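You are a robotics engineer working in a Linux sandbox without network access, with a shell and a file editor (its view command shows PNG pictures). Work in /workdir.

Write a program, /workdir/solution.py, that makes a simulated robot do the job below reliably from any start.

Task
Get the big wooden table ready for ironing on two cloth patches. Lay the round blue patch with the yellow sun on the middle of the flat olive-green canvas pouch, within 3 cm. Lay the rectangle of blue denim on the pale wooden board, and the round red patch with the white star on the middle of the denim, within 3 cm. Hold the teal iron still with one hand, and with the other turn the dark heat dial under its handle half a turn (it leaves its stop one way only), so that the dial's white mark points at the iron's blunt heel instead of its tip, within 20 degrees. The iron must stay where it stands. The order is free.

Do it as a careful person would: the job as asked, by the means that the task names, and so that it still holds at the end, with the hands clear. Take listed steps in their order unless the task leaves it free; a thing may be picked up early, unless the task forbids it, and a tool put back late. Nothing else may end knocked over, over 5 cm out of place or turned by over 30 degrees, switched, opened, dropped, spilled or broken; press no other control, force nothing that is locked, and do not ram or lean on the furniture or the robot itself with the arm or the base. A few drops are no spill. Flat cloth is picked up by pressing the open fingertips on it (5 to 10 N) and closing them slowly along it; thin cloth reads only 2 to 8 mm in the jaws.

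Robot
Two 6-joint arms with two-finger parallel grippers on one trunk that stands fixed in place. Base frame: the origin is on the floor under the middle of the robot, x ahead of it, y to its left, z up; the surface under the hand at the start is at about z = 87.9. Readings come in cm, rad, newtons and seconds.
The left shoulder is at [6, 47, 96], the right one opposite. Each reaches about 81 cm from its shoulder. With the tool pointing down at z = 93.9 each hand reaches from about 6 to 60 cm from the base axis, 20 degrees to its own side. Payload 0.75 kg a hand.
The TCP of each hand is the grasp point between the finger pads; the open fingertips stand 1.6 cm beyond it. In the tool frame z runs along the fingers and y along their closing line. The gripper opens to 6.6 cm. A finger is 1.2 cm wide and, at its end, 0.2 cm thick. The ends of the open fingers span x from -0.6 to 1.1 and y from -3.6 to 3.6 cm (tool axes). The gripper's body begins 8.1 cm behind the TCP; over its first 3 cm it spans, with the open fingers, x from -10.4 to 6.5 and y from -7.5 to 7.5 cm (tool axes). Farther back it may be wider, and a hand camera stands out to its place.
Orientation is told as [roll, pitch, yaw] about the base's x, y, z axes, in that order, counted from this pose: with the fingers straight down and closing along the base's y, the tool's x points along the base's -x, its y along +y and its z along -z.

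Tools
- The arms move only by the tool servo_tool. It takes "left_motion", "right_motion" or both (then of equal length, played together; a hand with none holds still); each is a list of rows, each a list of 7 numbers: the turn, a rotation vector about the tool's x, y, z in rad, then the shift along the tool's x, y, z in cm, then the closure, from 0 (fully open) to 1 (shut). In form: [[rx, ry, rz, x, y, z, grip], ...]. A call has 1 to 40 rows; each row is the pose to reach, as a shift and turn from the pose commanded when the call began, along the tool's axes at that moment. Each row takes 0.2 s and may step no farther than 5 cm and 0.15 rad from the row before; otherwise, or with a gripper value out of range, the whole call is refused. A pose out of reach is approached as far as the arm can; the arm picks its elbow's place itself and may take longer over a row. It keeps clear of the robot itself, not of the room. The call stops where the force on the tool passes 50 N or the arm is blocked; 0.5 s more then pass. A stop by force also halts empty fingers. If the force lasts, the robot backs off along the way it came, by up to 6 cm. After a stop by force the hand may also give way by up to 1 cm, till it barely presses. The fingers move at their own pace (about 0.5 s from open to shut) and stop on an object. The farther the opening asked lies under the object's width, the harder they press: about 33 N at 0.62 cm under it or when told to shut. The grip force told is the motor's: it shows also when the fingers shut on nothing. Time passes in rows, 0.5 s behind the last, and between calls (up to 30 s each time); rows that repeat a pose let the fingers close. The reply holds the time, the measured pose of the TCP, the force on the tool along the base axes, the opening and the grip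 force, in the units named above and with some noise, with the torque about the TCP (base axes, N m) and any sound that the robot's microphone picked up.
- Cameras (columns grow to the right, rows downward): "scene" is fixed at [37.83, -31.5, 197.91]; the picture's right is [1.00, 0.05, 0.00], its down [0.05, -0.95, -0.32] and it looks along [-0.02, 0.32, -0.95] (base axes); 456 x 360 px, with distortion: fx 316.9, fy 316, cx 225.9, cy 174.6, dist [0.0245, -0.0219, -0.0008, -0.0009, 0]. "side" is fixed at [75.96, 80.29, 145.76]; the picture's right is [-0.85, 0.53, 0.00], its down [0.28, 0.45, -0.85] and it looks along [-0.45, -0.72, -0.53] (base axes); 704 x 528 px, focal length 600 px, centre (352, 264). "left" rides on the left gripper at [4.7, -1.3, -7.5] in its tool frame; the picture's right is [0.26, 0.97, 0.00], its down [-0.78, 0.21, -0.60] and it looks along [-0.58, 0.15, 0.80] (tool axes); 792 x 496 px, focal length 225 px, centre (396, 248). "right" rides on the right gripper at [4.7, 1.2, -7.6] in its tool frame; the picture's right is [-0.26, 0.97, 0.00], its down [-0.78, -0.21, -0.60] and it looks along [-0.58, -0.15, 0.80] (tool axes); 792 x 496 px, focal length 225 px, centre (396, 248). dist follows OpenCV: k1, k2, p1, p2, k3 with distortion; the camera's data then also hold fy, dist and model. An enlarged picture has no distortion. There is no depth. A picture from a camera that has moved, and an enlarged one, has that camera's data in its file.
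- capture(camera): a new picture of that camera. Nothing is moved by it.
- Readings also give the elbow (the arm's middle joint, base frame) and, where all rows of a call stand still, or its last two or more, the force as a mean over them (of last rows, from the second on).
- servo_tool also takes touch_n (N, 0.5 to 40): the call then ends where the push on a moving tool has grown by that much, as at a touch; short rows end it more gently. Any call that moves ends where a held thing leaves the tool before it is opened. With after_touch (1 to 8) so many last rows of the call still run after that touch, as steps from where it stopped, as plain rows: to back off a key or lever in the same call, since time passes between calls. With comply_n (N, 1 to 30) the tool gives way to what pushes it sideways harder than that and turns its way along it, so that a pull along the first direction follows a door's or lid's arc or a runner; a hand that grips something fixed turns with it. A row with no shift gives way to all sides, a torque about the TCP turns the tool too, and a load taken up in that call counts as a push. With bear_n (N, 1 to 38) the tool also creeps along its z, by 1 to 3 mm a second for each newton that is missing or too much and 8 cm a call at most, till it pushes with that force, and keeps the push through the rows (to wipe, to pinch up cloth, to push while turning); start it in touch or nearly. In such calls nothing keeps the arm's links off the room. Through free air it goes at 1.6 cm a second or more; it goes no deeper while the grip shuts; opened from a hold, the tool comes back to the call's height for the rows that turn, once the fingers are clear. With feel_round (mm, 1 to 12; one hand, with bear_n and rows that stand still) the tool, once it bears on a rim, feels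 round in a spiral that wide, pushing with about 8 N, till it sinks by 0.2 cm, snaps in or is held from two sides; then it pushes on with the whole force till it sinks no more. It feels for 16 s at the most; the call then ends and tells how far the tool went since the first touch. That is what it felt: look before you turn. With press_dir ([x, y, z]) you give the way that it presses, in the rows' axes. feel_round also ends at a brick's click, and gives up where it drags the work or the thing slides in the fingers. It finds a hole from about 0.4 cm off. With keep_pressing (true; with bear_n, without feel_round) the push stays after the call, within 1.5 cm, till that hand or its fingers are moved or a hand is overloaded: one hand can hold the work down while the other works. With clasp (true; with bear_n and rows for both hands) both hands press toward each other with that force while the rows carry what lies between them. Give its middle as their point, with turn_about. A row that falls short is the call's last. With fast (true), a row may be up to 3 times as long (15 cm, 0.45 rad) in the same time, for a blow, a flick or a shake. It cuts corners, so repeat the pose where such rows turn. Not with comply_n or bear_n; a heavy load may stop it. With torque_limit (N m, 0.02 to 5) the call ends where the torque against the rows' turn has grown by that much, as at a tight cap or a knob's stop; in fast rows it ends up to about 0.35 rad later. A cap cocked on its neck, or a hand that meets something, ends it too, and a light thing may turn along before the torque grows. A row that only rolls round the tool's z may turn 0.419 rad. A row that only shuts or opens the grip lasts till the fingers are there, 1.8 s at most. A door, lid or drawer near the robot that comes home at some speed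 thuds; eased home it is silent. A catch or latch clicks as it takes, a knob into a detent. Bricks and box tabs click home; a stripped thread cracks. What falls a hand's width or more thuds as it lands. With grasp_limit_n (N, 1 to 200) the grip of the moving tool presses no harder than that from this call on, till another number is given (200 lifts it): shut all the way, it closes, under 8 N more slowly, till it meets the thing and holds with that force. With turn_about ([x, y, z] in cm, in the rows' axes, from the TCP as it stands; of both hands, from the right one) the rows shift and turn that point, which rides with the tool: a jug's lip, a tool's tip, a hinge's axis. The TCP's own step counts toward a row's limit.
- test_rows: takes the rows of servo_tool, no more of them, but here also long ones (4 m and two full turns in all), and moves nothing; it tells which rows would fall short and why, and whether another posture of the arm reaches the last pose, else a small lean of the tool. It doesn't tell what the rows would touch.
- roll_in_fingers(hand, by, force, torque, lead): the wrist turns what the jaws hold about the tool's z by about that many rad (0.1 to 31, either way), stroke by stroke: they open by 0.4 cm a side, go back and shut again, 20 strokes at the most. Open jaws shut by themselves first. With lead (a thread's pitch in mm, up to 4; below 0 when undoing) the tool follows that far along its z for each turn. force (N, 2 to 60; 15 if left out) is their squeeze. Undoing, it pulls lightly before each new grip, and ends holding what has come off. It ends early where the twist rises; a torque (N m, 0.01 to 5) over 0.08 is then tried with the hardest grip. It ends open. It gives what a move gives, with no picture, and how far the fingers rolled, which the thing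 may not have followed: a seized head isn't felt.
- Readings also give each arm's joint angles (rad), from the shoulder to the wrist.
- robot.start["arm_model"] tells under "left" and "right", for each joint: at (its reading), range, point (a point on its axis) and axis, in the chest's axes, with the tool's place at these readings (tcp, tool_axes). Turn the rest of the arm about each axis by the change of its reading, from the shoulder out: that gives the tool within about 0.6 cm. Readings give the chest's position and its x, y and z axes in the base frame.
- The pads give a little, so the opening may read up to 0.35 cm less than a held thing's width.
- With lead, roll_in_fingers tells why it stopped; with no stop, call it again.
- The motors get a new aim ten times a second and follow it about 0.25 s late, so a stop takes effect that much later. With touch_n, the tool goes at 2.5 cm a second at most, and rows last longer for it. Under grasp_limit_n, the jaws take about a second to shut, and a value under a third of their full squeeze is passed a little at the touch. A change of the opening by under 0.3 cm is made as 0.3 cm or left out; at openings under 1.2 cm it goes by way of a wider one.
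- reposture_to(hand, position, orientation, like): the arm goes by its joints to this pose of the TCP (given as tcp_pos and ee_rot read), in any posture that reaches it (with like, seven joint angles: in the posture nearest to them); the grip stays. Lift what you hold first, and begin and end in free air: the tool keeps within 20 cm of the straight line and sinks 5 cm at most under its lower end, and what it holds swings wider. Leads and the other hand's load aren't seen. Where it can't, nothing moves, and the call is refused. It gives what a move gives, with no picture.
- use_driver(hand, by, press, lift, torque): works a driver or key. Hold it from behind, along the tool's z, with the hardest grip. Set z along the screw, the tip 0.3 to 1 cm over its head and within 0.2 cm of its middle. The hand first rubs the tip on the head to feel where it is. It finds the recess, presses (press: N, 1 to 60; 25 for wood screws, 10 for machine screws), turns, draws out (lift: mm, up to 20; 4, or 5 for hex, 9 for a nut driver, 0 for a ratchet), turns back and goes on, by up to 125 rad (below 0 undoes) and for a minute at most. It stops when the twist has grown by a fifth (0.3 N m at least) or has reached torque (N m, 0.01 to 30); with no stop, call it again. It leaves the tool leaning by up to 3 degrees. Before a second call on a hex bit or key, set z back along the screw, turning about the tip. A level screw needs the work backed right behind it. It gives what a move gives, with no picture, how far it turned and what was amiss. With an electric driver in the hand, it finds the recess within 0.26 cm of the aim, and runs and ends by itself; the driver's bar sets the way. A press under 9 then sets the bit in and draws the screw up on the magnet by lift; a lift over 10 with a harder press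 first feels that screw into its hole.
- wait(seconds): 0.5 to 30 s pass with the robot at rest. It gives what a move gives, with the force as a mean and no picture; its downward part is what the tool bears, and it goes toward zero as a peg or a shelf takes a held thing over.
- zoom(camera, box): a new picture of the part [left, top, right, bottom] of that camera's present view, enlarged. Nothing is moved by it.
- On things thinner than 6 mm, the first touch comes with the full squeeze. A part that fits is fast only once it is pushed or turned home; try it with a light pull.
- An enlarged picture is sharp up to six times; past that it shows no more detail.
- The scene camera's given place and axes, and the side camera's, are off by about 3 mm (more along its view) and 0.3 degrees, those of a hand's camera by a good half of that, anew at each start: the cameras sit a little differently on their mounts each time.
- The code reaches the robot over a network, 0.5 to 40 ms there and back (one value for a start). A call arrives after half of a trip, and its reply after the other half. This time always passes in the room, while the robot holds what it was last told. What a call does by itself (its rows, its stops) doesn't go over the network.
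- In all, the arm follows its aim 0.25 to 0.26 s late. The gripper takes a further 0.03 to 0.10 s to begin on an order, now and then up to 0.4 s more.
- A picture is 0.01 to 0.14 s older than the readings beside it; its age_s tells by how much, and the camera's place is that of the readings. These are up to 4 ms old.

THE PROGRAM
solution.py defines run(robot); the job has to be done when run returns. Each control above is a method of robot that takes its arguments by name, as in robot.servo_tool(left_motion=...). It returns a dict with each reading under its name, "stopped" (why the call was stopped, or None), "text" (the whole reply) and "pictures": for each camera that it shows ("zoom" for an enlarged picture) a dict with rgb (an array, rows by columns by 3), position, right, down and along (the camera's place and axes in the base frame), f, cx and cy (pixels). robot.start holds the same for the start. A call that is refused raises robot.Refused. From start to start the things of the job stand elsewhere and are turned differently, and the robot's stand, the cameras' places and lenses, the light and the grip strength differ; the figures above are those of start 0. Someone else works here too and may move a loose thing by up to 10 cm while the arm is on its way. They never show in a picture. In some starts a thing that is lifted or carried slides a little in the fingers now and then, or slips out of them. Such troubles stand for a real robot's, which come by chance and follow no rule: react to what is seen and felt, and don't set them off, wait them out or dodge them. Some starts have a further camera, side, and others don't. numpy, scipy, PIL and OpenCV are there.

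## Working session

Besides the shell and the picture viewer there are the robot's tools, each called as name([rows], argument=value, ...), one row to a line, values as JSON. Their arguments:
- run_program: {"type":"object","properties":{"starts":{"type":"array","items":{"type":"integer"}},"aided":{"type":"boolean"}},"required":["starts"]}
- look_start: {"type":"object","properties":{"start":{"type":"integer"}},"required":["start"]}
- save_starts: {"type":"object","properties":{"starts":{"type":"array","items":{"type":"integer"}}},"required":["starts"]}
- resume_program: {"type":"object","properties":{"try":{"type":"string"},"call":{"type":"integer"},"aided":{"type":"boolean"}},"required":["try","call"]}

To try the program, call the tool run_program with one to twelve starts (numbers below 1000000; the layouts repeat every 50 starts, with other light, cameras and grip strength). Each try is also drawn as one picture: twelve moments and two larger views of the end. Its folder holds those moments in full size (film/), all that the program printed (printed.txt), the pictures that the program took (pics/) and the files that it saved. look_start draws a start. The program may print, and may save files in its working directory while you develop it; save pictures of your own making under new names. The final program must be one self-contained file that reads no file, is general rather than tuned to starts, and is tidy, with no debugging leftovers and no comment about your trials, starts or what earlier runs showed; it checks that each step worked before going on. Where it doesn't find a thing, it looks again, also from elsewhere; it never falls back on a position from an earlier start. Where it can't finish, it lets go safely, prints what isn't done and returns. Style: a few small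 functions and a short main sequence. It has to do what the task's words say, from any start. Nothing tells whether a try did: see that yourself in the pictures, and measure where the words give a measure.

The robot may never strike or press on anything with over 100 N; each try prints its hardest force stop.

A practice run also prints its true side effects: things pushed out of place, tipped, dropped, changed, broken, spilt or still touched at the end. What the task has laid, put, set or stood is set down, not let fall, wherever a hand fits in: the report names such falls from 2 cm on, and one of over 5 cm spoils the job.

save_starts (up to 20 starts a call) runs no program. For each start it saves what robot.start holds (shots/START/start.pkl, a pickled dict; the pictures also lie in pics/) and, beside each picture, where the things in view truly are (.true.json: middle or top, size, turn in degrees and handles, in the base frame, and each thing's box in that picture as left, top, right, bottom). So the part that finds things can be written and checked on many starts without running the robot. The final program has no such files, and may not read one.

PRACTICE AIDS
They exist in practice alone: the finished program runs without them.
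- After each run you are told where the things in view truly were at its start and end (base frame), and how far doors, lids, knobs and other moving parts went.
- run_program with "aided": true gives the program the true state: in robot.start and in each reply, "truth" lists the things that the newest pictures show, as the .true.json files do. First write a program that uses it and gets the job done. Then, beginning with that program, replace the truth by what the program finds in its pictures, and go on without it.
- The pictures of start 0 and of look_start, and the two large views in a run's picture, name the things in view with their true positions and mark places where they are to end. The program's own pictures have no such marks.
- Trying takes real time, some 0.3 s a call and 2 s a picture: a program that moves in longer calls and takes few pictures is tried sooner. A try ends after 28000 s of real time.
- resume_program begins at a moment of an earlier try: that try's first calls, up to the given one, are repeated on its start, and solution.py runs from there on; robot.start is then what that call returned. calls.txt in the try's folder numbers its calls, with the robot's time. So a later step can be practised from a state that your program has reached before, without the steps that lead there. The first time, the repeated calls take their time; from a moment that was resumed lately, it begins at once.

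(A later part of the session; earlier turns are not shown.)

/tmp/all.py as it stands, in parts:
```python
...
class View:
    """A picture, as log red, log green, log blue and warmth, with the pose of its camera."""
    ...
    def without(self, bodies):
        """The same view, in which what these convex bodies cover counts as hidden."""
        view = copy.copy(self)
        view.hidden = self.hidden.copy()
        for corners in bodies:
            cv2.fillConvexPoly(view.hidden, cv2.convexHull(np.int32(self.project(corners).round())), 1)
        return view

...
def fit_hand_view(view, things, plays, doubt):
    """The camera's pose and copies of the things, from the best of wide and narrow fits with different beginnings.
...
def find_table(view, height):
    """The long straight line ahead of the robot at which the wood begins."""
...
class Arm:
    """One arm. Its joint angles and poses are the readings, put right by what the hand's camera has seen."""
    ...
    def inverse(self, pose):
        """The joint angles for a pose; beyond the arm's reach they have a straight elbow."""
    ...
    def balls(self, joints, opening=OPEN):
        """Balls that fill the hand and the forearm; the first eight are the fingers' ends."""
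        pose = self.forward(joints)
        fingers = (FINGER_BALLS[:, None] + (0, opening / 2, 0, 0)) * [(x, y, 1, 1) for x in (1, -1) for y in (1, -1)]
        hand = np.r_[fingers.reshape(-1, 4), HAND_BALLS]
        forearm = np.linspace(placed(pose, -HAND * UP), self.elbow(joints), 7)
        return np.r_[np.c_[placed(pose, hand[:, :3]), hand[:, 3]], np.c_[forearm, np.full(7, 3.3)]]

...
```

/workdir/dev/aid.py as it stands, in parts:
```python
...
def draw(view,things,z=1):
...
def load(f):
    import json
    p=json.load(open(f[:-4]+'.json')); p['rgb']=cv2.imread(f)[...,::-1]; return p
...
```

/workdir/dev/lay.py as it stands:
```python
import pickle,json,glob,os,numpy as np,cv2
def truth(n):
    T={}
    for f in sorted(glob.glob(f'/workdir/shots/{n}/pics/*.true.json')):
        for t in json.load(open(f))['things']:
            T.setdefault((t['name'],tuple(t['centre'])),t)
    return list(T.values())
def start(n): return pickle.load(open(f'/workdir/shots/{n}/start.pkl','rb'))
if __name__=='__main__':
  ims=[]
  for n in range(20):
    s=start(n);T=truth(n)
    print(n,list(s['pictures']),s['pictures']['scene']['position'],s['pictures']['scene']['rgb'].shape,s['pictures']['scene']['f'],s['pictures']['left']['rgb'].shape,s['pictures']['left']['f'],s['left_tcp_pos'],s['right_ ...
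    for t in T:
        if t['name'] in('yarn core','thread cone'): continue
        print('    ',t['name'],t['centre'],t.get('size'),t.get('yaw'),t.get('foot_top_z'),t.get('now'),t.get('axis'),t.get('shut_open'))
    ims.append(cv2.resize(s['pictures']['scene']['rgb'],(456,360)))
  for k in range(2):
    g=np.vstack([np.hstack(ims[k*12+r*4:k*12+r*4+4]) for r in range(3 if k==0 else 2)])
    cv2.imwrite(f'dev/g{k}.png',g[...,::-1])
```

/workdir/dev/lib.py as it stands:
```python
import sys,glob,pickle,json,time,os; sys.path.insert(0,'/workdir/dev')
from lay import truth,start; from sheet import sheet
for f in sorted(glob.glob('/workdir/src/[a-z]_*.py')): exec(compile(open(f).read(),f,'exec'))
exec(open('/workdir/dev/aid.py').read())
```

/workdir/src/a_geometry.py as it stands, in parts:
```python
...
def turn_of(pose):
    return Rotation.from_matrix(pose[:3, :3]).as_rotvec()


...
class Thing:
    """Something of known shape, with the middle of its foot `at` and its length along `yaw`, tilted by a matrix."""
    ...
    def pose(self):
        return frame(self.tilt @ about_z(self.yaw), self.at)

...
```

run_program(starts=[30,31,32,33,34,35,36,37,38,39,40,41])

```text
start 30: the program ran to its end; ended at 612 s after 330 calls; force stops 0; side effects: none; picture: runs/083_start30/film.png
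truly, at the start (base frame, cm): iron-on patch middle [32.5, 47.6, 88.9], turned -92.0 degrees; stiff canvas pouch middle [45.1, 35.1, 89.7], turned 13.0 degrees; stiffened denim cuff middle [35.4, -21.5, 88.9], turned -30.0 degrees; sanded sign board middle [50.7, -17.9, 89.7], turned -84.0 degrees; sew-on patch middle [32.5, -10.1, 88.9], turned 32.0 degrees; iron middle [40.5, 16.0, 96.3], turned -10.0 degrees; iron heat dial middle [42.0, 15.8, 96.7], turned to 0.0 degrees (shut 0.0, open 270.0); thread cone middle [62.0, 19.4, 94.5], turned 120.0 degrees; thread cone middle [62.9, 10.5, 94.5], turned 32.0 degrees; wound bobbin middle [60.1, 28.7, 89.7], turned -84.0 degrees; steel bobbin middle [59.7, 32.2, 89.7], turned -84.0 degrees; bobbin dish middle [59.7, 32.2, 89.3], turned -84.0 degrees
truly, at the end (base frame, cm): iron-on patch middle [45.0, 35.0, 90.9], turned -112.0 degrees; stiff canvas pouch middle [45.1, 35.1, 89.7], turned 13.0 degrees; stiffened denim cuff middle [51.0, -17.8, 90.9], turned 0.0 degrees; sanded sign board middle [50.7, -17.9, 89.7], turned -84.0 degrees; sew-on patch middle [50.9, -18.1, 91.2], turned -8.0 degrees; iron middle [40.4, 15.8, 96.3], turned -12.0 degrees; iron heat dial middle [41.9, 15.5, 96.7], turned to 180.2 degrees (shut 0.0, open 270.0); leather label middle [52.4, 65.7, 88.9], turned -84.0 degrees; leather label middle [53.2, 57.2, 88.9], turned -84.0 degrees; leather label middle [54.0, 48.8, 88.9], turned -82.0 degrees
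truly, parts that move: iron heat dial turns from 0 (shut) to 270 (open) degrees: 0 at the start, 0 to 180.4 on the way, 180.2 at the end; yarn winder crank turns from 0 (shut) to 360 (open) degrees: 0 at the start, 0 to 0 on the way, 0 at the end; bobbin winder power switch turns from 0 (shut) to 90 (open) degrees: 0 at the start, 0 to 0 on the way, 0 at the end; yarn winder spindle turns from 0 (shut) to 360 (open) degrees: 0 at the start, 0 to 0 on the way, 0 at the end
The table is ready for ironing.

start 31: the program ran to its end; ended at 553 s after 285 calls; force stops 0; side effects: none; picture: runs/083_start31/film.png
truly, at the start (base frame, cm): iron-on patch middle [38.8, 24.4, 87.8], turned 3.0 degrees; stiff canvas pouch middle [55.1, 22.3, 88.7], turned -97.0 degrees; stiffened denim cuff middle [27.7, -38.5, 87.8], turned -91.0 degrees; sanded sign board middle [48.2, -35.3, 88.7], turned -97.0 degrees; sew-on patch middle [32.3, -23.4, 87.8], turned 115.0 degrees; iron middle [42.0, 4.8, 95.3], turned -1.0 degrees; iron heat dial middle [43.4, 4.7, 95.6], turned to 0.0 degrees (shut 0.0, open 270.0); brass tag middle [62.3, -23.7, 88.2], turned -95.0 degrees; brass tag middle [61.7, -28.8, 88.2], turned -93.0 degrees; thread cone middle [66.3, -10.3, 93.4], turned 20.0 degrees
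truly, at the end (base frame, cm): iron-on patch middle [55.4, 22.1, 89.8], turned 9.0 degrees; stiff canvas pouch middle [55.1, 22.3, 88.7], turned -97.0 degrees; stiffened denim cuff middle [48.5, -34.6, 89.8], turned -75.0 degrees; sanded sign board middle [48.3, -35.3, 88.7], turned -97.0 degrees; sew-on patch middle [48.3, -34.7, 90.1], turned 88.0 degrees; iron middle [42.2, 4.8, 95.3], turned -2.0 degrees; iron heat dial middle [43.7, 4.8, 95.6], turned to 180.0 degrees (shut 0.0, open 270.0); thread cone middle [60.6, -66.0, 93.4], turned -147.0 degrees
truly, parts that move: iron heat dial turns from 0 (shut) to 270 (open) degrees: 0 at the start, 0 to 180 on the way, 180 at the end; bobbin winder power switch turns from 0 (shut) to 90 (open) degrees: 0 at the start, 0 to 0 on the way, 0 at the end; bobbin winder start button slides from 0 (shut) to 4 (open) mm: -0 at the start, -0 to -0 on the way, -0 at the end; yarn winder crank turns from 0 (shut) to 360 (open) degrees: 0 at the start, 0 to 0 on the way, 0 at the end
The table is ready for ironing.

start 32: the program ran to its end; ended at 563 s after 297 calls; force stops 0; side effects: none; picture: runs/083_start32/film.png
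truly, at the start (base frame, cm): iron-on patch middle [36.0, 32.7, 87.6], turned -40.0 degrees; stiff canvas pouch middle [48.5, 48.0, 88.5], turned -110.0 degrees; stiffened denim cuff middle [29.7, -31.2, 87.6], turned 163.0 degrees; sanded sign board middle [54.0, -24.7, 88.5], turned 87.0 degrees; sew-on patch middle [33.5, -10.8, 87.6], turned 109.0 degrees; iron middle [46.3, 10.1, 95.0], turned -173.0 degrees; iron heat dial middle [44.8, 9.9, 95.4], turned to 0.0 degrees (shut 0.0, open 270.0)
truly, at the end (base frame, cm): iron-on patch middle [49.4, 48.6, 89.6], turned -15.0 degrees; stiff canvas pouch middle [48.5, 48.0, 88.5], turned -110.0 degrees; stiffened denim cuff middle [54.8, -24.5, 89.6], turned -179.0 degrees; sanded sign board middle [54.0, -24.7, 88.5], turned 87.0 degrees; sew-on patch middle [55.4, -24.9, 89.9], turned 66.0 degrees; iron middle [46.4, 10.4, 95.0], turned -172.0 degrees; iron heat dial middle [44.9, 10.2, 95.4], turned to 180.3 degrees (shut 0.0, open 270.0)
truly, parts that move: iron heat dial turns from 0 (shut) to 270 (open) degrees: 0 at the start, 0 to 180.8 on the way, 180.3 at the end; yarn winder crank turns from 0 (shut) to 360 (open) degrees: 0 at the start, 0 to 0 on the way, 0 at the end; yarn winder spindle turns from 0 (shut) to 360 (open) degrees: 0 at the start, 0 to 0 on the way, 0 at the end; bobbin winder power switch turns from 0 (shut) to 90 (open) degrees: 0 at the start, 0 to 0 on the way, 0 at the end; bobbin winder start button slides from 0 (shut) to 4 (open) mm: -0 at the start, -0 to -0 on the way, -0 at the end
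The table is ready for ironing.

start 33: the program ran to its end; ended at 817 s after 463 calls; force stops 0; side effects: none; picture: runs/083_start33/film.png
truly, at the start (base frame, cm): iron-on patch middle [38.3, 41.3, 87.2], turned -76.0 degrees; stiff canvas pouch middle [53.0, 32.5, 88.0], turned -81.0 degrees; stiffened denim cuff middle [44.4, -33.7, 87.2], turned -175.0 degrees; sanded sign board middle [60.4, -27.9, 88.0], turned -103.0 degrees; sew-on patch middle [33.7, -7.4, 87.2], turned -45.0 degrees; iron middle [51.7, 6.1, 94.6], turned 51.0 degrees; iron heat dial middle [52.6, 7.3, 94.9], turned to 0.0 degrees (shut 0.0, open 270.0)
truly, at the end (base frame, cm): iron-on patch middle [52.7, 32.8, 89.2], turned -83.0 degrees; stiff canvas pouch middle [53.0, 32.5, 88.0], turned -81.0 degrees; stiffened denim cuff middle [60.9, -27.9, 89.2], turned 166.0 degrees; sanded sign board middle [60.4, -27.9, 88.0], turned -103.0 degrees; sew-on patch middle [61.2, -27.8, 89.5], turned -88.0 degrees; iron middle [51.8, 5.8, 94.6], turned 48.0 degrees; iron heat dial middle [52.7, 6.9, 94.9], turned to 179.6 degrees (shut 0.0, open 270.0)
truly, parts that move: iron heat dial turns from 0 (shut) to 270 (open) degrees: 0 at the start, 0 to 179.6 on the way, 179.6 at the end; yarn winder crank turns from 0 (shut) to 360 (open) degrees: 0 at the start, 0 to 0 on the way, 0 at the end; bobbin winder start button slides from 0 (shut) to 4 (open) mm: -0 at the start, -0 to -0 on the way, -0 at the end; bobbin winder power switch turns from 0 (shut) to 90 (open) degrees: 0 at the start, 0 to 0 on the way, 0 at the end
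The table is ready for ironing.

start 34: the program ran to its end; ended at 521 s after 265 calls; force stops 0; side effects: none; picture: runs/083_start34/film.png
truly, at the start (base frame, cm): iron-on patch middle [39.4, 40.1, 87.9], turned -66.0 degrees; stiff canvas pouch middle [53.9, 40.1, 88.7], turned 74.0 degrees; stiffened denim cuff middle [34.4, -28.8, 87.9], turned -118.0 degrees; sanded sign board middle [50.0, -25.6, 88.7], turned -95.0 degrees; sew-on patch middle [35.0, -16.6, 87.9], turned 150.0 degrees; iron middle [37.7, 12.6, 95.3], turned -91.0 degrees; iron heat dial middle [37.7, 11.1, 95.6], turned to 0.0 degrees (shut 0.0, open 270.0); yarn core middle [62.0, -48.7, 90.2], turned -95.0 degrees; thread cone middle [63.4, -55.9, 93.5], turned -145.0 degrees; yarn core middle [62.5, -42.8, 90.2], turned -95.0 degrees; yarn core middle [63.0, -36.8, 90.2], turned -95.0 degrees
truly, at the end (base frame, cm): iron-on patch middle [54.4, 40.6, 89.9], turned -81.0 degrees; stiff canvas pouch middle [53.9, 40.1, 88.7], turned 74.0 degrees; stiffened denim cuff middle [50.2, -25.1, 89.9], turned -93.0 degrees; sanded sign board middle [50.0, -25.6, 88.7], turned -95.0 degrees; sew-on patch middle [51.1, -25.2, 90.2], turned 112.0 degrees; iron middle [37.7, 12.4, 95.3], turned -90.0 degrees; iron heat dial middle [37.7, 11.0, 95.6], turned to 179.8 degrees (shut 0.0, open 270.0)
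truly, parts that move: iron heat dial turns from 0 (shut) to 270 (open) degrees: 0 at the start, 0 to 179.8 on the way, 179.8 at the end; yarn winder crank turns from 0 (shut) to 360 (open) degrees: 0 at the start, 0 to 0 on the way, 0 at the end
The table is ready for ironing.

start 35: the program ran to its end; ended at 677 s after 387 calls; force stops 0; side effects: none; picture: runs/083_start35/film.png
truly, at the start (base frame, cm): iron-on patch middle [40.6, 36.7, 87.4], turned -6.0 degrees; stiff canvas pouch middle [51.9, 33.9, 88.3], turned -90.0 degrees; stiffened denim cuff middle [34.9, -33.3, 87.4], turned -54.0 degrees; sanded sign board middle [50.7, -22.9, 88.3], turned -93.0 degrees; sew-on patch middle [38.7, -13.5, 87.4], turned 83.0 degrees; iron middle [44.3, 10.5, 94.8], turned 143.0 degrees; iron heat dial middle [43.1, 11.4, 95.2], turned to 0.0 degrees (shut 0.0, open 270.0); yarn core middle [63.4, -45.7, 89.8], turned -93.0 degrees; thread cone middle [65.1, -52.8, 93.0], turned -144.0 degrees; yarn core middle [63.8, -39.7, 89.8], turned -93.0 degrees
truly, at the end (base frame, cm): iron-on patch middle [52.8, 33.2, 89.4], turned -11.0 degrees; stiff canvas pouch middle [51.9, 33.9, 88.3], turned -90.0 degrees; stiffened denim cuff middle [50.8, -22.7, 89.4], turned -56.0 degrees; sanded sign board middle [50.7, -22.9, 88.3], turned -93.0 degrees; sew-on patch middle [50.7, -22.6, 89.7], turned 35.0 degrees; iron middle [44.3, 10.6, 94.8], turned 142.0 degrees; iron heat dial middle [43.1, 11.5, 95.2], turned to 180.3 degrees (shut 0.0, open 270.0)
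truly, parts that move: iron heat dial turns from 0 (shut) to 270 (open) degrees: 0 at the start, 0 to 180.7 on the way, 180.3 at the end; yarn winder crank turns from 0 (shut) to 360 (open) degrees: 0 at the start, 0 to 0 on the way, 0 at the end; yarn winder spindle turns from 0 (shut) to 360 (open) degrees: 0 at the start, 0 to 0 on the way, 0 at the end
The table is ready for ironing.

start 36: the program ran to its end; ended at 574 s after 298 calls; force stops 0; side effects: none; picture: runs/083_start36/film.png
truly, at the start (base frame, cm): iron-on patch middle [47.3, 20.9, 87.7], turned 130.0 degrees; stiff canvas pouch middle [55.0, 35.4, 88.5], turned -101.0 degrees; stiffened denim cuff middle [34.4, -34.6, 87.7], turned -96.0 degrees; sanded sign board middle [48.1, -30.6, 88.5], turned -93.0 degrees; sew-on patch middle [32.1, -25.0, 87.7], turned 17.0 degrees; iron middle [48.7, -1.5, 95.1], turned 66.0 degrees; iron heat dial middle [49.3, -0.2, 95.4], turned to 0.0 degrees (shut 0.0, open 270.0); brass tag middle [62.6, -20.3, 88.0], turned -94.0 degrees; brass tag middle [62.1, -25.5, 88.0], turned -92.0 degrees
truly, at the end (base frame, cm): iron-on patch middle [55.3, 35.3, 89.7], turned 161.0 degrees; stiff canvas pouch middle [55.0, 35.4, 88.5], turned -101.0 degrees; stiffened denim cuff middle [48.4, -30.5, 89.7], turned -60.0 degrees; sanded sign board middle [48.1, -30.6, 88.5], turned -93.0 degrees; sew-on patch middle [49.2, -30.6, 90.0], turned 14.0 degrees; iron middle [48.7, -1.9, 95.1], turned 68.0 degrees; iron heat dial middle [49.2, -0.6, 95.4], turned to 180.1 degrees (shut 0.0, open 270.0)
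truly, parts that move: iron heat dial turns from 0 (shut) to 270 (open) degrees: 0 at the start, 0 to 180.3 on the way, 180.1 at the end; yarn winder crank turns from 0 (shut) to 360 (open) degrees: 0 at the start, 0 to 0 on the way, 0 at the end
The table is ready for ironing.

start 37: the program ran to its end; ended at 1062 s after 412 calls; force stops 0; side effects: none; picture: runs/083_start37/film.png
truly, at the start (base frame, cm): iron-on patch middle [43.9, 22.2, 87.6], turned -45.0 degrees; stiff canvas pouch middle [57.6, 35.1, 88.5], turned 90.0 degrees; stiffened denim cuff middle [40.9, -40.0, 87.6], turned 3.0 degrees; sanded sign board middle [56.3, -33.7, 88.5], turned 83.0 degrees; sew-on patch middle [35.9, -24.1, 87.6], turned 6.0 degrees; iron middle [45.6, -2.0, 95.1], turned 120.0 degrees; iron heat dial middle [44.8, -0.7, 95.4], turned to 0.0 degrees (shut 0.0, open 270.0)
truly, at the end (base frame, cm): iron-on patch middle [57.5, 35.5, 89.6], turned -15.0 degrees; stiff canvas pouch middle [57.6, 35.1, 88.5], turned 90.0 degrees; stiffened denim cuff middle [56.7, -33.7, 89.6], turned 38.0 degrees; sanded sign board middle [56.6, -33.9, 88.5], turned 83.0 degrees; sew-on patch middle [57.3, -33.9, 89.9], turned -25.0 degrees; iron middle [45.0, -1.9, 95.1], turned 122.0 degrees; iron heat dial middle [44.2, -0.7, 95.4], turned to 0.0 degrees (shut 0.0, open 270.0)
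truly, parts that move: iron heat dial turns from 0 (shut) to 270 (open) degrees: 0 at the start, 0 to 0 on the way, 0 at the end; yarn winder crank turns from 0 (shut) to 360 (open) degrees: 0 at the start, 0 to 0 on the way, 0 at the end; bobbin winder start button slides from 0 (shut) to 4 (open) mm: -0 at the start, -0 to -0 on the way, -0 at the end
Setback: the iron is not where it was.
Setback: the iron is not where it was.
Setback: the iron is not where it was.
Setback: the iron is not where it was.
Setback: the iron is not where it was.
Setback: the iron is not where it was.
Setback: the iron is not where it was.
Not done: dial.

start 38: the program ran to its end; ended at 609 s after 296 calls; force stops 0; side effects: none; picture: runs/083_start38/film.png
truly, at the start (base frame, cm): iron-on patch middle [28.9, 38.9, 87.8], turned -109.0 degrees; stiff canvas pouch middle [43.5, 40.7, 88.6], turned 115.0 degrees; stiffened denim cuff middle [30.9, -28.1, 87.8], turned 161.0 degrees; sanded sign board middle [46.3, -20.3, 88.6], turned 90.0 degrees; sew-on patch middle [33.9, -16.3, 87.8], turned 91.0 degrees; iron middle [46.3, 13.8, 95.2], turned -80.0 degrees; iron heat dial middle [46.6, 12.4, 95.5], turned to 0.0 degrees (shut 0.0, open 270.0); thread cone middle [61.9, -48.6, 93.4], turned -140.0 degrees; yarn core middle [59.9, -41.6, 90.1], turned -90.0 degrees; yarn core middle [59.9, -35.6, 90.1], turned -90.0 degrees; yarn core middle [59.9, -29.6, 90.1], turned -90.0 degrees; thread cone middle [61.0, 16.4, 93.4], turned 114.0 degrees; thread cone middle [61.0, 7.4, 93.4], turned 27.0 degrees
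truly, at the end (base frame, cm): iron-on patch middle [44.2, 41.0, 89.8], turned -106.0 degrees; stiff canvas pouch middle [43.5, 40.7, 88.6], turned 115.0 degrees; stiffened denim cuff middle [46.8, -20.3, 89.8], turned -179.0 degrees; sanded sign board middle [46.3, -20.3, 88.6], turned 90.0 degrees; sew-on patch middle [46.7, -20.2, 90.1], turned 72.0 degrees; iron middle [46.1, 14.0, 95.2], turned -81.0 degrees; iron heat dial middle [46.3, 12.5, 95.5], turned to 179.9 degrees (shut 0.0, open 270.0); leather label middle [56.1, 63.4, 87.8], turned -90.0 degrees
truly, parts that move: iron heat dial turns from 0 (shut) to 270 (open) degrees: 0 at the start, 0 to 183.2 on the way, 179.9 at the end; yarn winder crank turns from 0 (shut) to 360 (open) degrees: 0 at the start, 0 to 0 on the way, 0 at the end; arbor press ram slides from 0 (shut) to 61 (open) mm: -0 at the start, -0 to -0 on the way, -0 at the end; yarn winder spindle turns from 0 (shut) to 360 (open) degrees: 0 at the start, 0 to 0 on the way, 0 at the end
Setback: the red patch is not where it was.
The table is ready for ironing.

start 39: the program ran to its end; ended at 598 s after 317 calls; force stops 0; side effects: none; picture: runs/083_start39/film.png
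truly, at the start (base frame, cm): iron-on patch middle [42.9, 36.8, 87.6], turned 136.0 degrees; stiff canvas pouch middle [64.8, 32.2, 88.5], turned 83.0 degrees; stiffened denim cuff middle [38.6, -38.3, 87.6], turned 116.0 degrees; sanded sign board middle [60.5, -29.2, 88.5], turned -94.0 degrees; sew-on patch middle [35.8, -21.7, 87.6], turned -94.0 degrees; iron middle [48.4, 3.2, 95.0], turned 65.0 degrees; iron heat dial middle [49.0, 4.6, 95.4], turned to 0.0 degrees (shut 0.0, open 270.0)
truly, at the end (base frame, cm): iron-on patch middle [65.0, 32.6, 89.6], turned 131.0 degrees; stiff canvas pouch middle [64.8, 32.2, 88.5], turned 83.0 degrees; stiffened denim cuff middle [61.4, -29.9, 89.6], turned 112.0 degrees; sanded sign board middle [60.5, -29.2, 88.5], turned -94.0 degrees; sew-on patch middle [61.2, -29.9, 89.9], turned -100.0 degrees; iron middle [48.3, 3.1, 95.0], turned 66.0 degrees; iron heat dial middle [48.9, 4.5, 95.4], turned to 180.1 degrees (shut 0.0, open 270.0)
truly, parts that move: iron heat dial turns from 0 (shut) to 270 (open) degrees: 0 at the start, 0 to 180.3 on the way, 180.1 at the end; yarn winder crank turns from 0 (shut) to 360 (open) degrees: 0 at the start, 0 to 0 on the way, 0 at the end; bobbin winder start button slides from 0 (shut) to 4 (open) mm: -0 at the start, -0 to -0 on the way, -0 at the end
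The table is ready for ironing.

start 40: the program ran to its end; ended at 595 s after 319 calls; force stops 0; side effects: none; picture: runs/083_start40/film.png
truly, at the start (base frame, cm): iron-on patch middle [38.8, 41.0, 89.0], turned -121.0 degrees; stiff canvas pouch middle [52.5, 39.2, 89.9], turned -93.0 degrees; stiffened denim cuff middle [33.5, -25.3, 89.0], turned -118.0 degrees; sanded sign board middle [49.3, -24.1, 89.9], turned 90.0 degrees; sew-on patch middle [33.1, -11.3, 89.0], turned 100.0 degrees; iron middle [45.9, 9.8, 96.5], turned -102.0 degrees; iron heat dial middle [45.6, 8.3, 96.8], turned to 0.0 degrees (shut 0.0, open 270.0); thread cone middle [64.6, -48.4, 94.6], turned -143.0 degrees; yarn core middle [62.9, -41.3, 91.4], turned -93.0 degrees; yarn core middle [63.2, -35.3, 91.4], turned -93.0 degrees
truly, at the end (base frame, cm): iron-on patch middle [53.0, 39.3, 91.0], turned -118.0 degrees; stiff canvas pouch middle [52.5, 39.2, 89.9], turned -93.0 degrees; stiffened denim cuff middle [49.7, -24.2, 91.0], turned -91.0 degrees; sanded sign board middle [49.3, -24.1, 89.9], turned 90.0 degrees; sew-on patch middle [50.2, -24.3, 91.3], turned 71.0 degrees; iron middle [45.6, 9.8, 96.5], turned -100.0 degrees; iron heat dial middle [45.4, 8.3, 96.8], turned to 179.7 degrees (shut 0.0, open 270.0)
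truly, parts that move: iron heat dial turns from 0 (shut) to 270 (open) degrees: 0 at the start, 0 to 179.7 on the way, 179.7 at the end; yarn winder crank turns from 0 (shut) to 360 (open) degrees: 0 at the start, 0 to 0 on the way, 0 at the end
Setback: the blue patch is not where it was.
The table is ready for ironing.

start 41: the program ran to its end; ended at 631 s after 315 calls; force stops 0; side effects: none; picture: runs/083_start41/film.png
truly, at the start (base frame, cm): iron-on patch middle [43.6, 28.9, 88.3], turned -4.0 degrees; stiff canvas pouch middle [59.7, 27.2, 89.2], turned -94.0 degrees; stiffened denim cuff middle [37.5, -47.2, 88.3], turned 160.0 degrees; sanded sign board middle [54.7, -33.7, 89.2], turned 86.0 degrees; sew-on patch middle [34.0, -21.0, 88.3], turned 119.0 degrees; iron middle [40.8, -4.0, 95.7], turned -174.0 degrees; iron heat dial middle [39.3, -4.2, 96.1], turned to 0.0 degrees (shut 0.0, open 270.0)
truly, at the end (base frame, cm): iron-on patch middle [60.0, 27.4, 90.3], turned 9.0 degrees; stiff canvas pouch middle [59.7, 27.2, 89.2], turned -94.0 degrees; stiffened denim cuff middle [55.2, -33.6, 90.3], turned 168.0 degrees; sanded sign board middle [54.7, -33.7, 89.2], turned 86.0 degrees; sew-on patch middle [55.6, -33.6, 90.6], turned 91.0 degrees; iron middle [40.9, -4.1, 95.7], turned -174.0 degrees; iron heat dial middle [39.4, -4.3, 96.1], turned to 179.8 degrees (shut 0.0, open 270.0)
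truly, parts that move: iron heat dial turns from 0 (shut) to 270 (open) degrees: 0 at the start, 0 to 179.8 on the way, 179.8 at the end; yarn winder crank turns from 0 (shut) to 360 (open) degrees: 0 at the start, 0 to 0 on the way, 0 at the end
The table is ready for ironing.
```

```bash
cd /workdir; cp solution.py dev/final_083.py; ls runs/083_start37/pics/*.png | xargs -n1 basename | sed 's/.png//' | head -90 | tr '\n' ' '; echo; sed -n 14,60p runs/083_start37/calls.txt | tr '\n' ';'
```

```text
000_left 000_right 000_scene 000_side 001_scene 009_scene 010_zoom 011_zoom 012_zoom 013_zoom 014_zoom 015_zoom 016_zoom 018_zoom 019_zoom 023_left 026_left 028_left 037_right 050_scene 051_zoom 052_zoom 053_zoom 054_zoom 055_zoom 056_zoom 060_left 063_left 067_left 076_right 088_scene 089_zoom 090_zoom 091_zoom 092_zoom 093_zoom 094_zoom 095_zoom 096_zoom 097_zoom 098_zoom 102_left 104_left 106_left 114_right 125_scene 126_zoom 127_zoom 128_zoom 129_zoom 130_zoom 131_zoom 132_zoom 133_zoom 134_zoom 135_zoom 139_left 142_left 144_left 151_right 161_scene 162_zoom 163_zoom 164_zoom 165_zoom 166_zoom 167_zoom 168_zoom 169_zoom 170_zoom 171_zoom 175_left 178_left 180_left 187_right 197_scene 198_zoom 199_zoom 200_zoom 201_zoom 202_zoom 203_zoom 204_zoom 205_zoom 206_zoom 207_zoom 211_left 214_left 216_left 223_right 
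14 22.9 s zoom;15 23.4 s zoom;16 23.9 s zoom;17 51.0 s servo_tool;18 54.7 s servo_tool;19 54.7 s capture;20 58.9 s servo_tool;21 59.0 s capture;22 61.4 s servo_tool;23 61.4 s capture;24 64.2 s servo_tool;25 65.7 s servo_tool;26 66.7 s servo_tool;27 75.8 s servo_tool;28 83.7 s servo_tool;29 83.7 s capture;30 87.2 s servo_tool;31 88.2 s servo_tool;32 90.7 s servo_tool;33 91.4 s servo_tool;34 100.4 s servo_tool;35 104.5 s servo_tool;36 113.6 s servo_tool;37 121.5 s servo_tool;38 121.5 s capture;39 122.8 s zoom;40 123.8 s zoom;41 124.7 s zoom;42 125.4 s zoom;43 125.8 s zoom;44 126.1 s zoom;45 152.4 s servo_tool;46 156.1 s servo_tool;47 156.1 s capture;48 158.8 s servo_tool;49 159.7 s servo_tool;50 159.8 s capture;51 162.1 s servo_tool;52 163.1 s servo_tool;53 163.1 s capture;54 165.8 s servo_tool;55 166.7 s servo_tool;56 167.6 s servo_tool;57 169.1 s servo_tool;58 170.0 s servo_tool;59 179.1 s servo_tool;60 187.1 s servo_tool;
```

View /workdir/runs/083_start37/film.png

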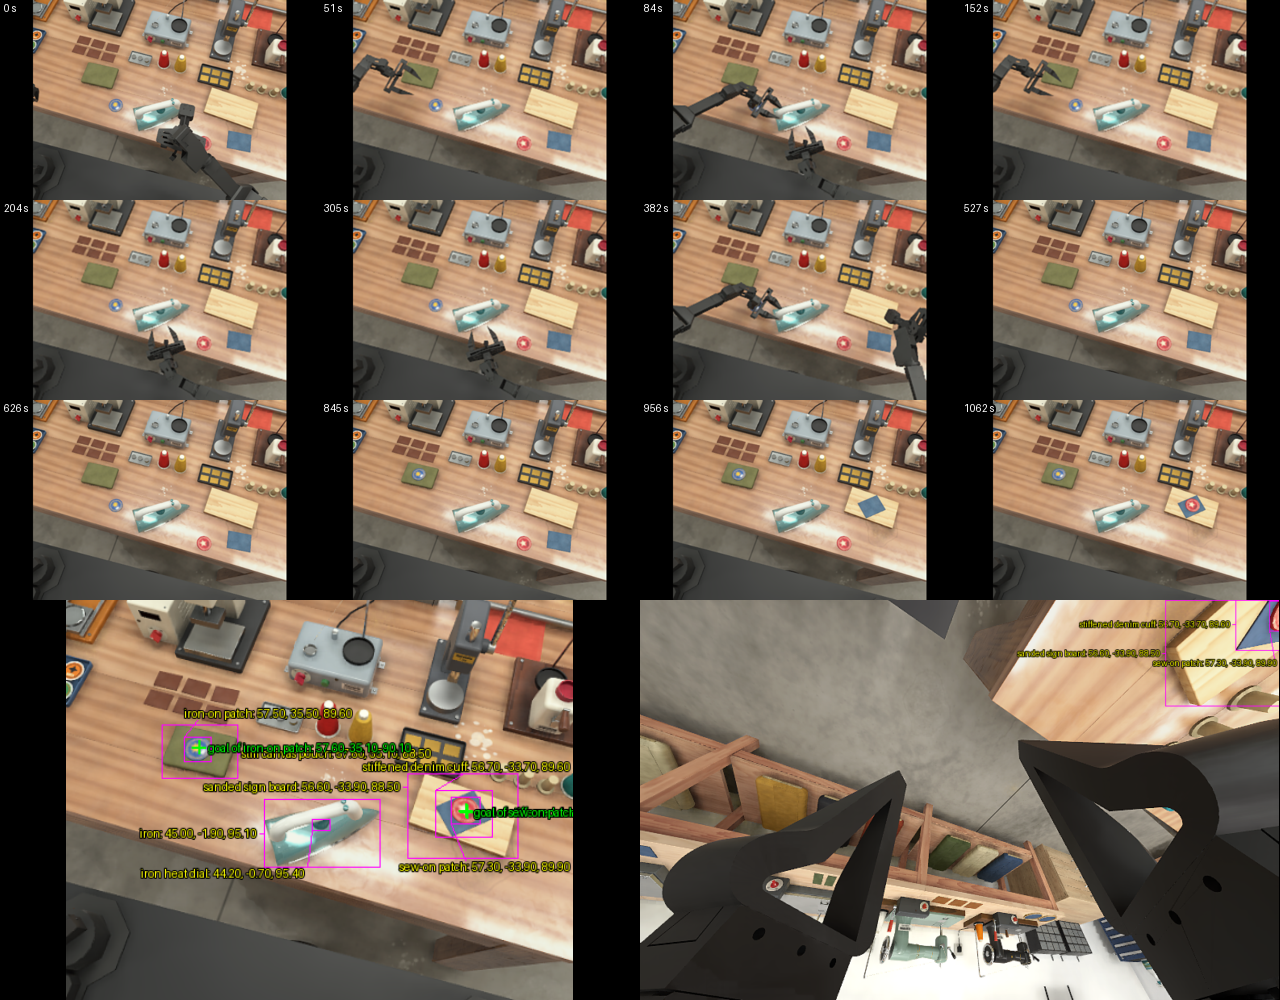

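```bash
cd /workdir; cat > dev/t52.py <<'E'
from lib import *
P='/workdir/runs/083_start37/pics/'
def things():
    z=87.45
    return [Thing('iron',(45.6,-2.0,z),np.radians(120)),Thing('pouch',(57.6,35.1,z),np.radians(90)),Thing('board',(56.3,-33.7,z),np.radians(83)),Thing('denim',(40.9,-40,z),np.radians(93)),Thing('blue patch',(43.9,22.2,z),0),Thing('red patch',(35.9,-24.1,z),0),find_table(View(load(P+'009_scene.png')),z)]
out=[]
for n in ('037','114'):
    v=View(load(P+n+'_right.png')); T=things(); p0=v.pose.copy()
    a=draw(v,T[:1])
    v.pose,F=fit_hand_view(v,T,[1]+[.3]*6,1)
    print(n,[(t.name[:4],round(t.match,2),round(t.seen,2)) for t in F],(v.pose-p0)[:3,3],np.degrees(turn_of(v.pose@inv(p0))),F[0].at,np.degrees(F[0].yaw))
    out.append(np.hstack([cv2.imread(P+n+'_right.png'),draw(v,F)]))
cv2.imwrite('/workdir/dev/v.png',np.vstack(out))
E
cd dev; python3 t52.py
```

```text
037 [('iron', np.float64(0.49), np.float64(0.82)), ('pouc', np.float64(0.31), np.float64(0.52)), ('boar', np.float64(0.26), np.float64(0.37)), ('deni', np.float64(0.0), np.float64(0.0)), ('blue', np.float64(1.0), np.float64(0.38)), ('red ', np.float64(0.0), np.float64(0.04)), ('tabl', np.float64(0.94), np.float64(0.45))] [-0.61  0.22  0.15] [-1.02  0.02  5.03] [44.47 -2.84 87.45] 116.68692356291398
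114 [('iron', np.float64(0.45), np.float64(0.83)), ('pouc', np.float64(0.29), np.float64(0.5)), ('boar', np.float64(0.28), np.float64(0.35)), ('deni', np.float64(0.0), np.float64(0.0)), ('blue', np.float64(1.0), np.float64(0.28)), ('red ', np.float64(0.0), np.float64(0.0)), ('tabl', np.float64(0.95), np.float64(0.47))] [-0.85 -0.29 -0.15] [-0.48 -0.56  5.62] [43.98 -2.64 87.45] 118.0100493877342
```

View /workdir/dev/v.png

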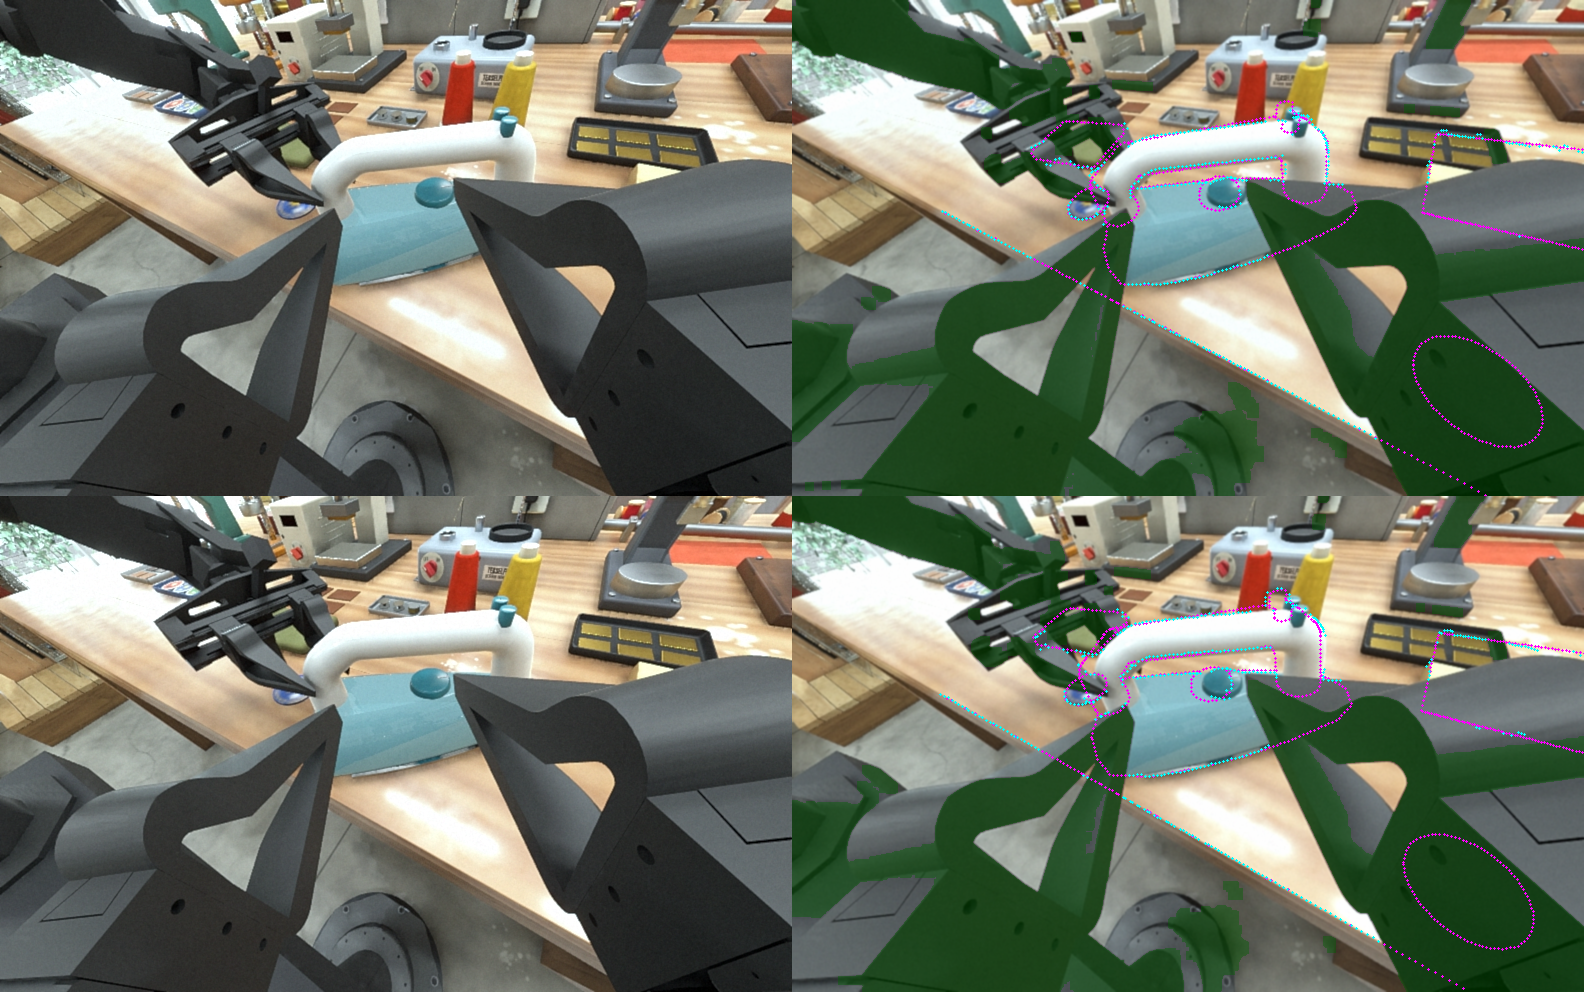

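```bash
cd /workdir; cat > dev/t53.py <<'E'
from lib import *
P='/workdir/runs/083_start37/pics/'
def things(z=87.45):
    return [Thing('iron',(45.6,-2.0,z),np.radians(120)),Thing('pouch',(57.6,35.1,z),np.radians(90)),Thing('board',(56.3,-33.7,z),np.radians(83)),Thing('denim',(40.9,-40,z),np.radians(93)),Thing('blue patch',(43.9,22.2,z),0),Thing('red patch',(35.9,-24.1,z),0),find_table(View(load(P+'009_scene.png')),z)]
st=start(0)
class R: start=st
def handview(f,side,gap):
    a=Arm(R,side); mount=inv(View(st['pictures'][side]).pose)@a.read_pose
    v=View(load(f)); b=a.balls(a.inverse(v.pose@mount),gap)[:20,None]
    c=b[...,:3]+b[...,3:]*np.r_[np.eye(3),-np.eye(3)]
    return v.without([np.vstack(c[::2]),np.vstack(c[1::2])])
if __name__=='__main__':
  out=[]
  for n in ('037',):
    for sel in ((0,1,2,3,4,5,6),(0,6),(0,)):
        v=handview(P+n+'_right.png','right',5.3); T=[things()[i] for i in sel]; p0=v.pose.copy()
        if not out: out.append(draw(v,T))
        v.pose,F=fit_hand_view(v,T,[1]+[.3]*(len(T)-1),1)
        print(n,' '.join(f'{t.name[:4]} {t.match:.2f}/{t.seen:.2f}' for t in F),(v.pose-p0)[:3,3],np.degrees(turn_of(v.pose@inv(p0))),F[0].at,np.degrees(F[0].yaw))
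        out.append(draw(v,F))
  cv2.imwrite('/workdir/dev/v.png',np.vstack([np.hstack([cv2.resize(o[60:360,200:680],None,fx=1.6,fy=1.6) for o in out[k:k+2]]) for k in (0,2)]))
E
cd dev; python3 t53.py
```

```text
037 iron 0.50/0.77 pouc 0.28/0.52 boar 0.27/0.35 deni 0.00/0.00 blue 1.00/0.38 red  0.00/0.02 tabl 0.98/0.42 [-0.64  0.24  0.13] [-1.02  0.01  4.94] [44.44 -2.84 87.45] 116.5914487495968
037 iron 0.84/0.80 tabl 0.99/0.42 [-2.07  0.89 -0.23] [-3.32 -4.47  4.91] [45.4  -3.17 87.45] 119.51197387225892
037 iron 0.83/0.79 [-0.83  1.06 -0.31] [-3.36 -4.71  2.82] [46.89 -3.65 87.45] 117.4208838058061
```

View /workdir/dev/v.png

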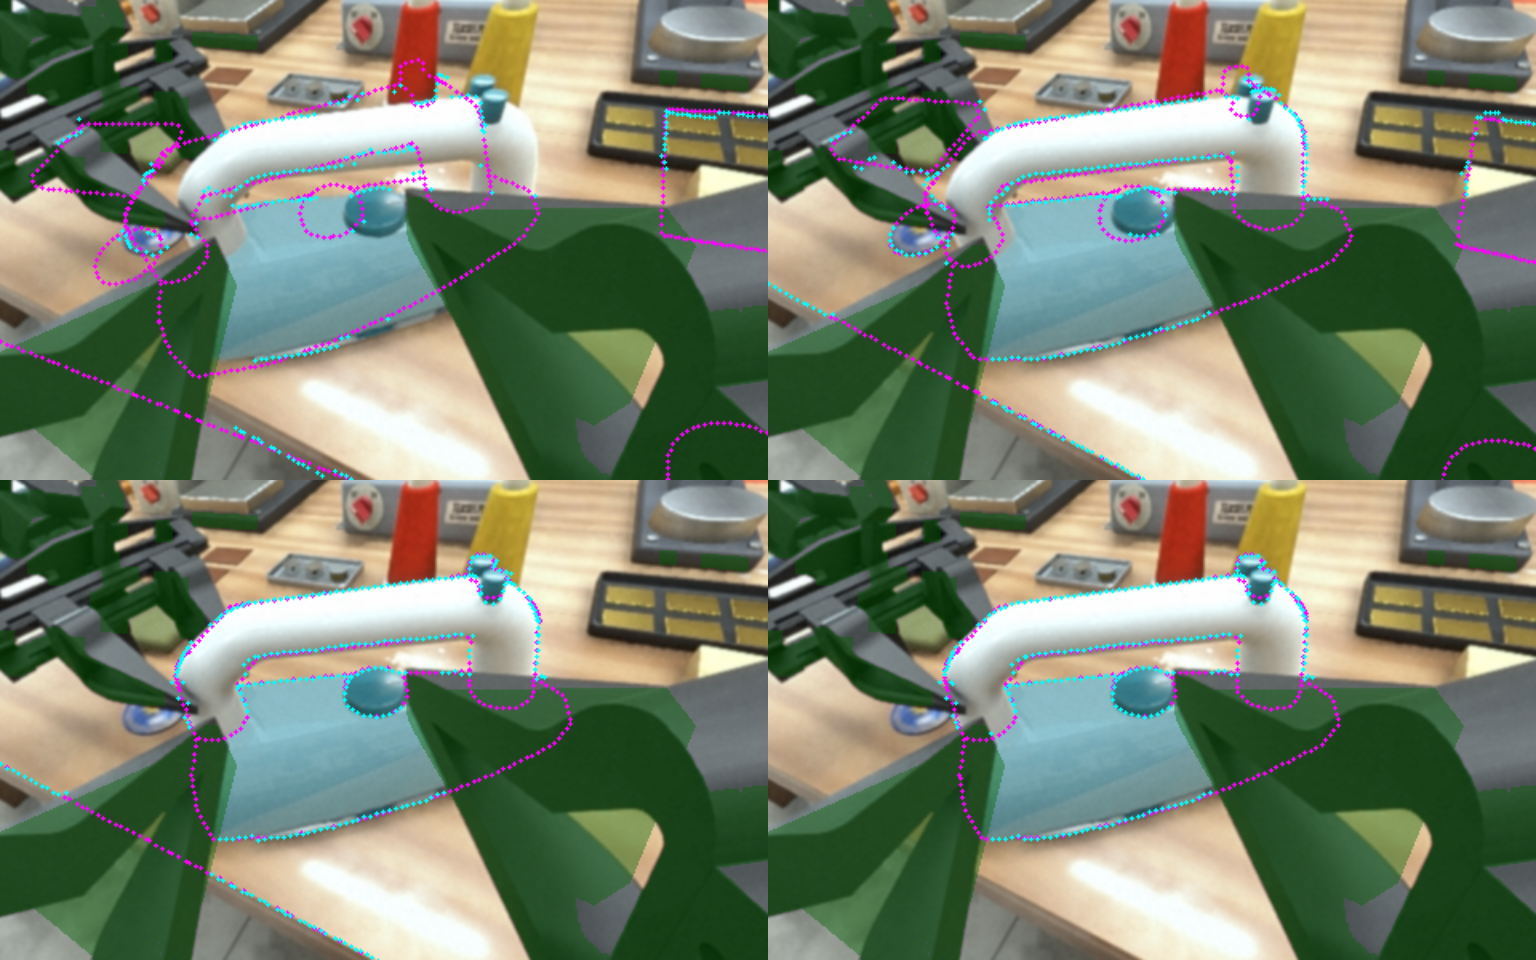

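save_starts(starts=[30,31,32,33,34,35,36,37,38,39,40,41])

```text
shots/30: start.pkl, pics/000_scene.true.json, pics/000_right.true.json, pics/000_left.true.json, pics/000_side.true.json
shots/31: start.pkl, pics/000_scene.true.json, pics/000_right.true.json, pics/000_left.true.json, pics/000_side.true.json
shots/32: start.pkl, pics/000_scene.true.json, pics/000_right.true.json, pics/000_left.true.json, pics/000_side.true.json
shots/33: start.pkl, pics/000_scene.true.json, pics/000_right.true.json, pics/000_left.true.json, pics/000_side.true.json
shots/34: start.pkl, pics/000_scene.true.json, pics/000_right.true.json, pics/000_left.true.json, pics/000_side.true.json
shots/35: start.pkl, pics/000_scene.true.json, pics/000_right.true.json, pics/000_left.true.json, pics/000_side.true.json
shots/36: start.pkl, pics/000_scene.true.json, pics/000_right.true.json, pics/000_left.true.json, pics/000_side.true.json
shots/37: start.pkl, pics/000_scene.true.json, pics/000_right.true.json, pics/000_left.true.json, pics/000_side.true.json
shots/38: start.pkl, pics/000_scene.true.json, pics/000_right.true.json, pics/000_left.true.json, pics/000_side.true.json
shots/39: start.pkl, pics/000_scene.true.json, pics/000_right.true.json, pics/000_left.true.json, pics/000_side.true.json
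shots/40: start.pkl, pics/000_scene.true.json, pics/000_right.true.json, pics/000_left.true.json, pics/000_side.true.json
shots/41: start.pkl, pics/000_scene.true.json, pics/000_right.true.json, pics/000_left.true.json, pics/000_side.true.json
```

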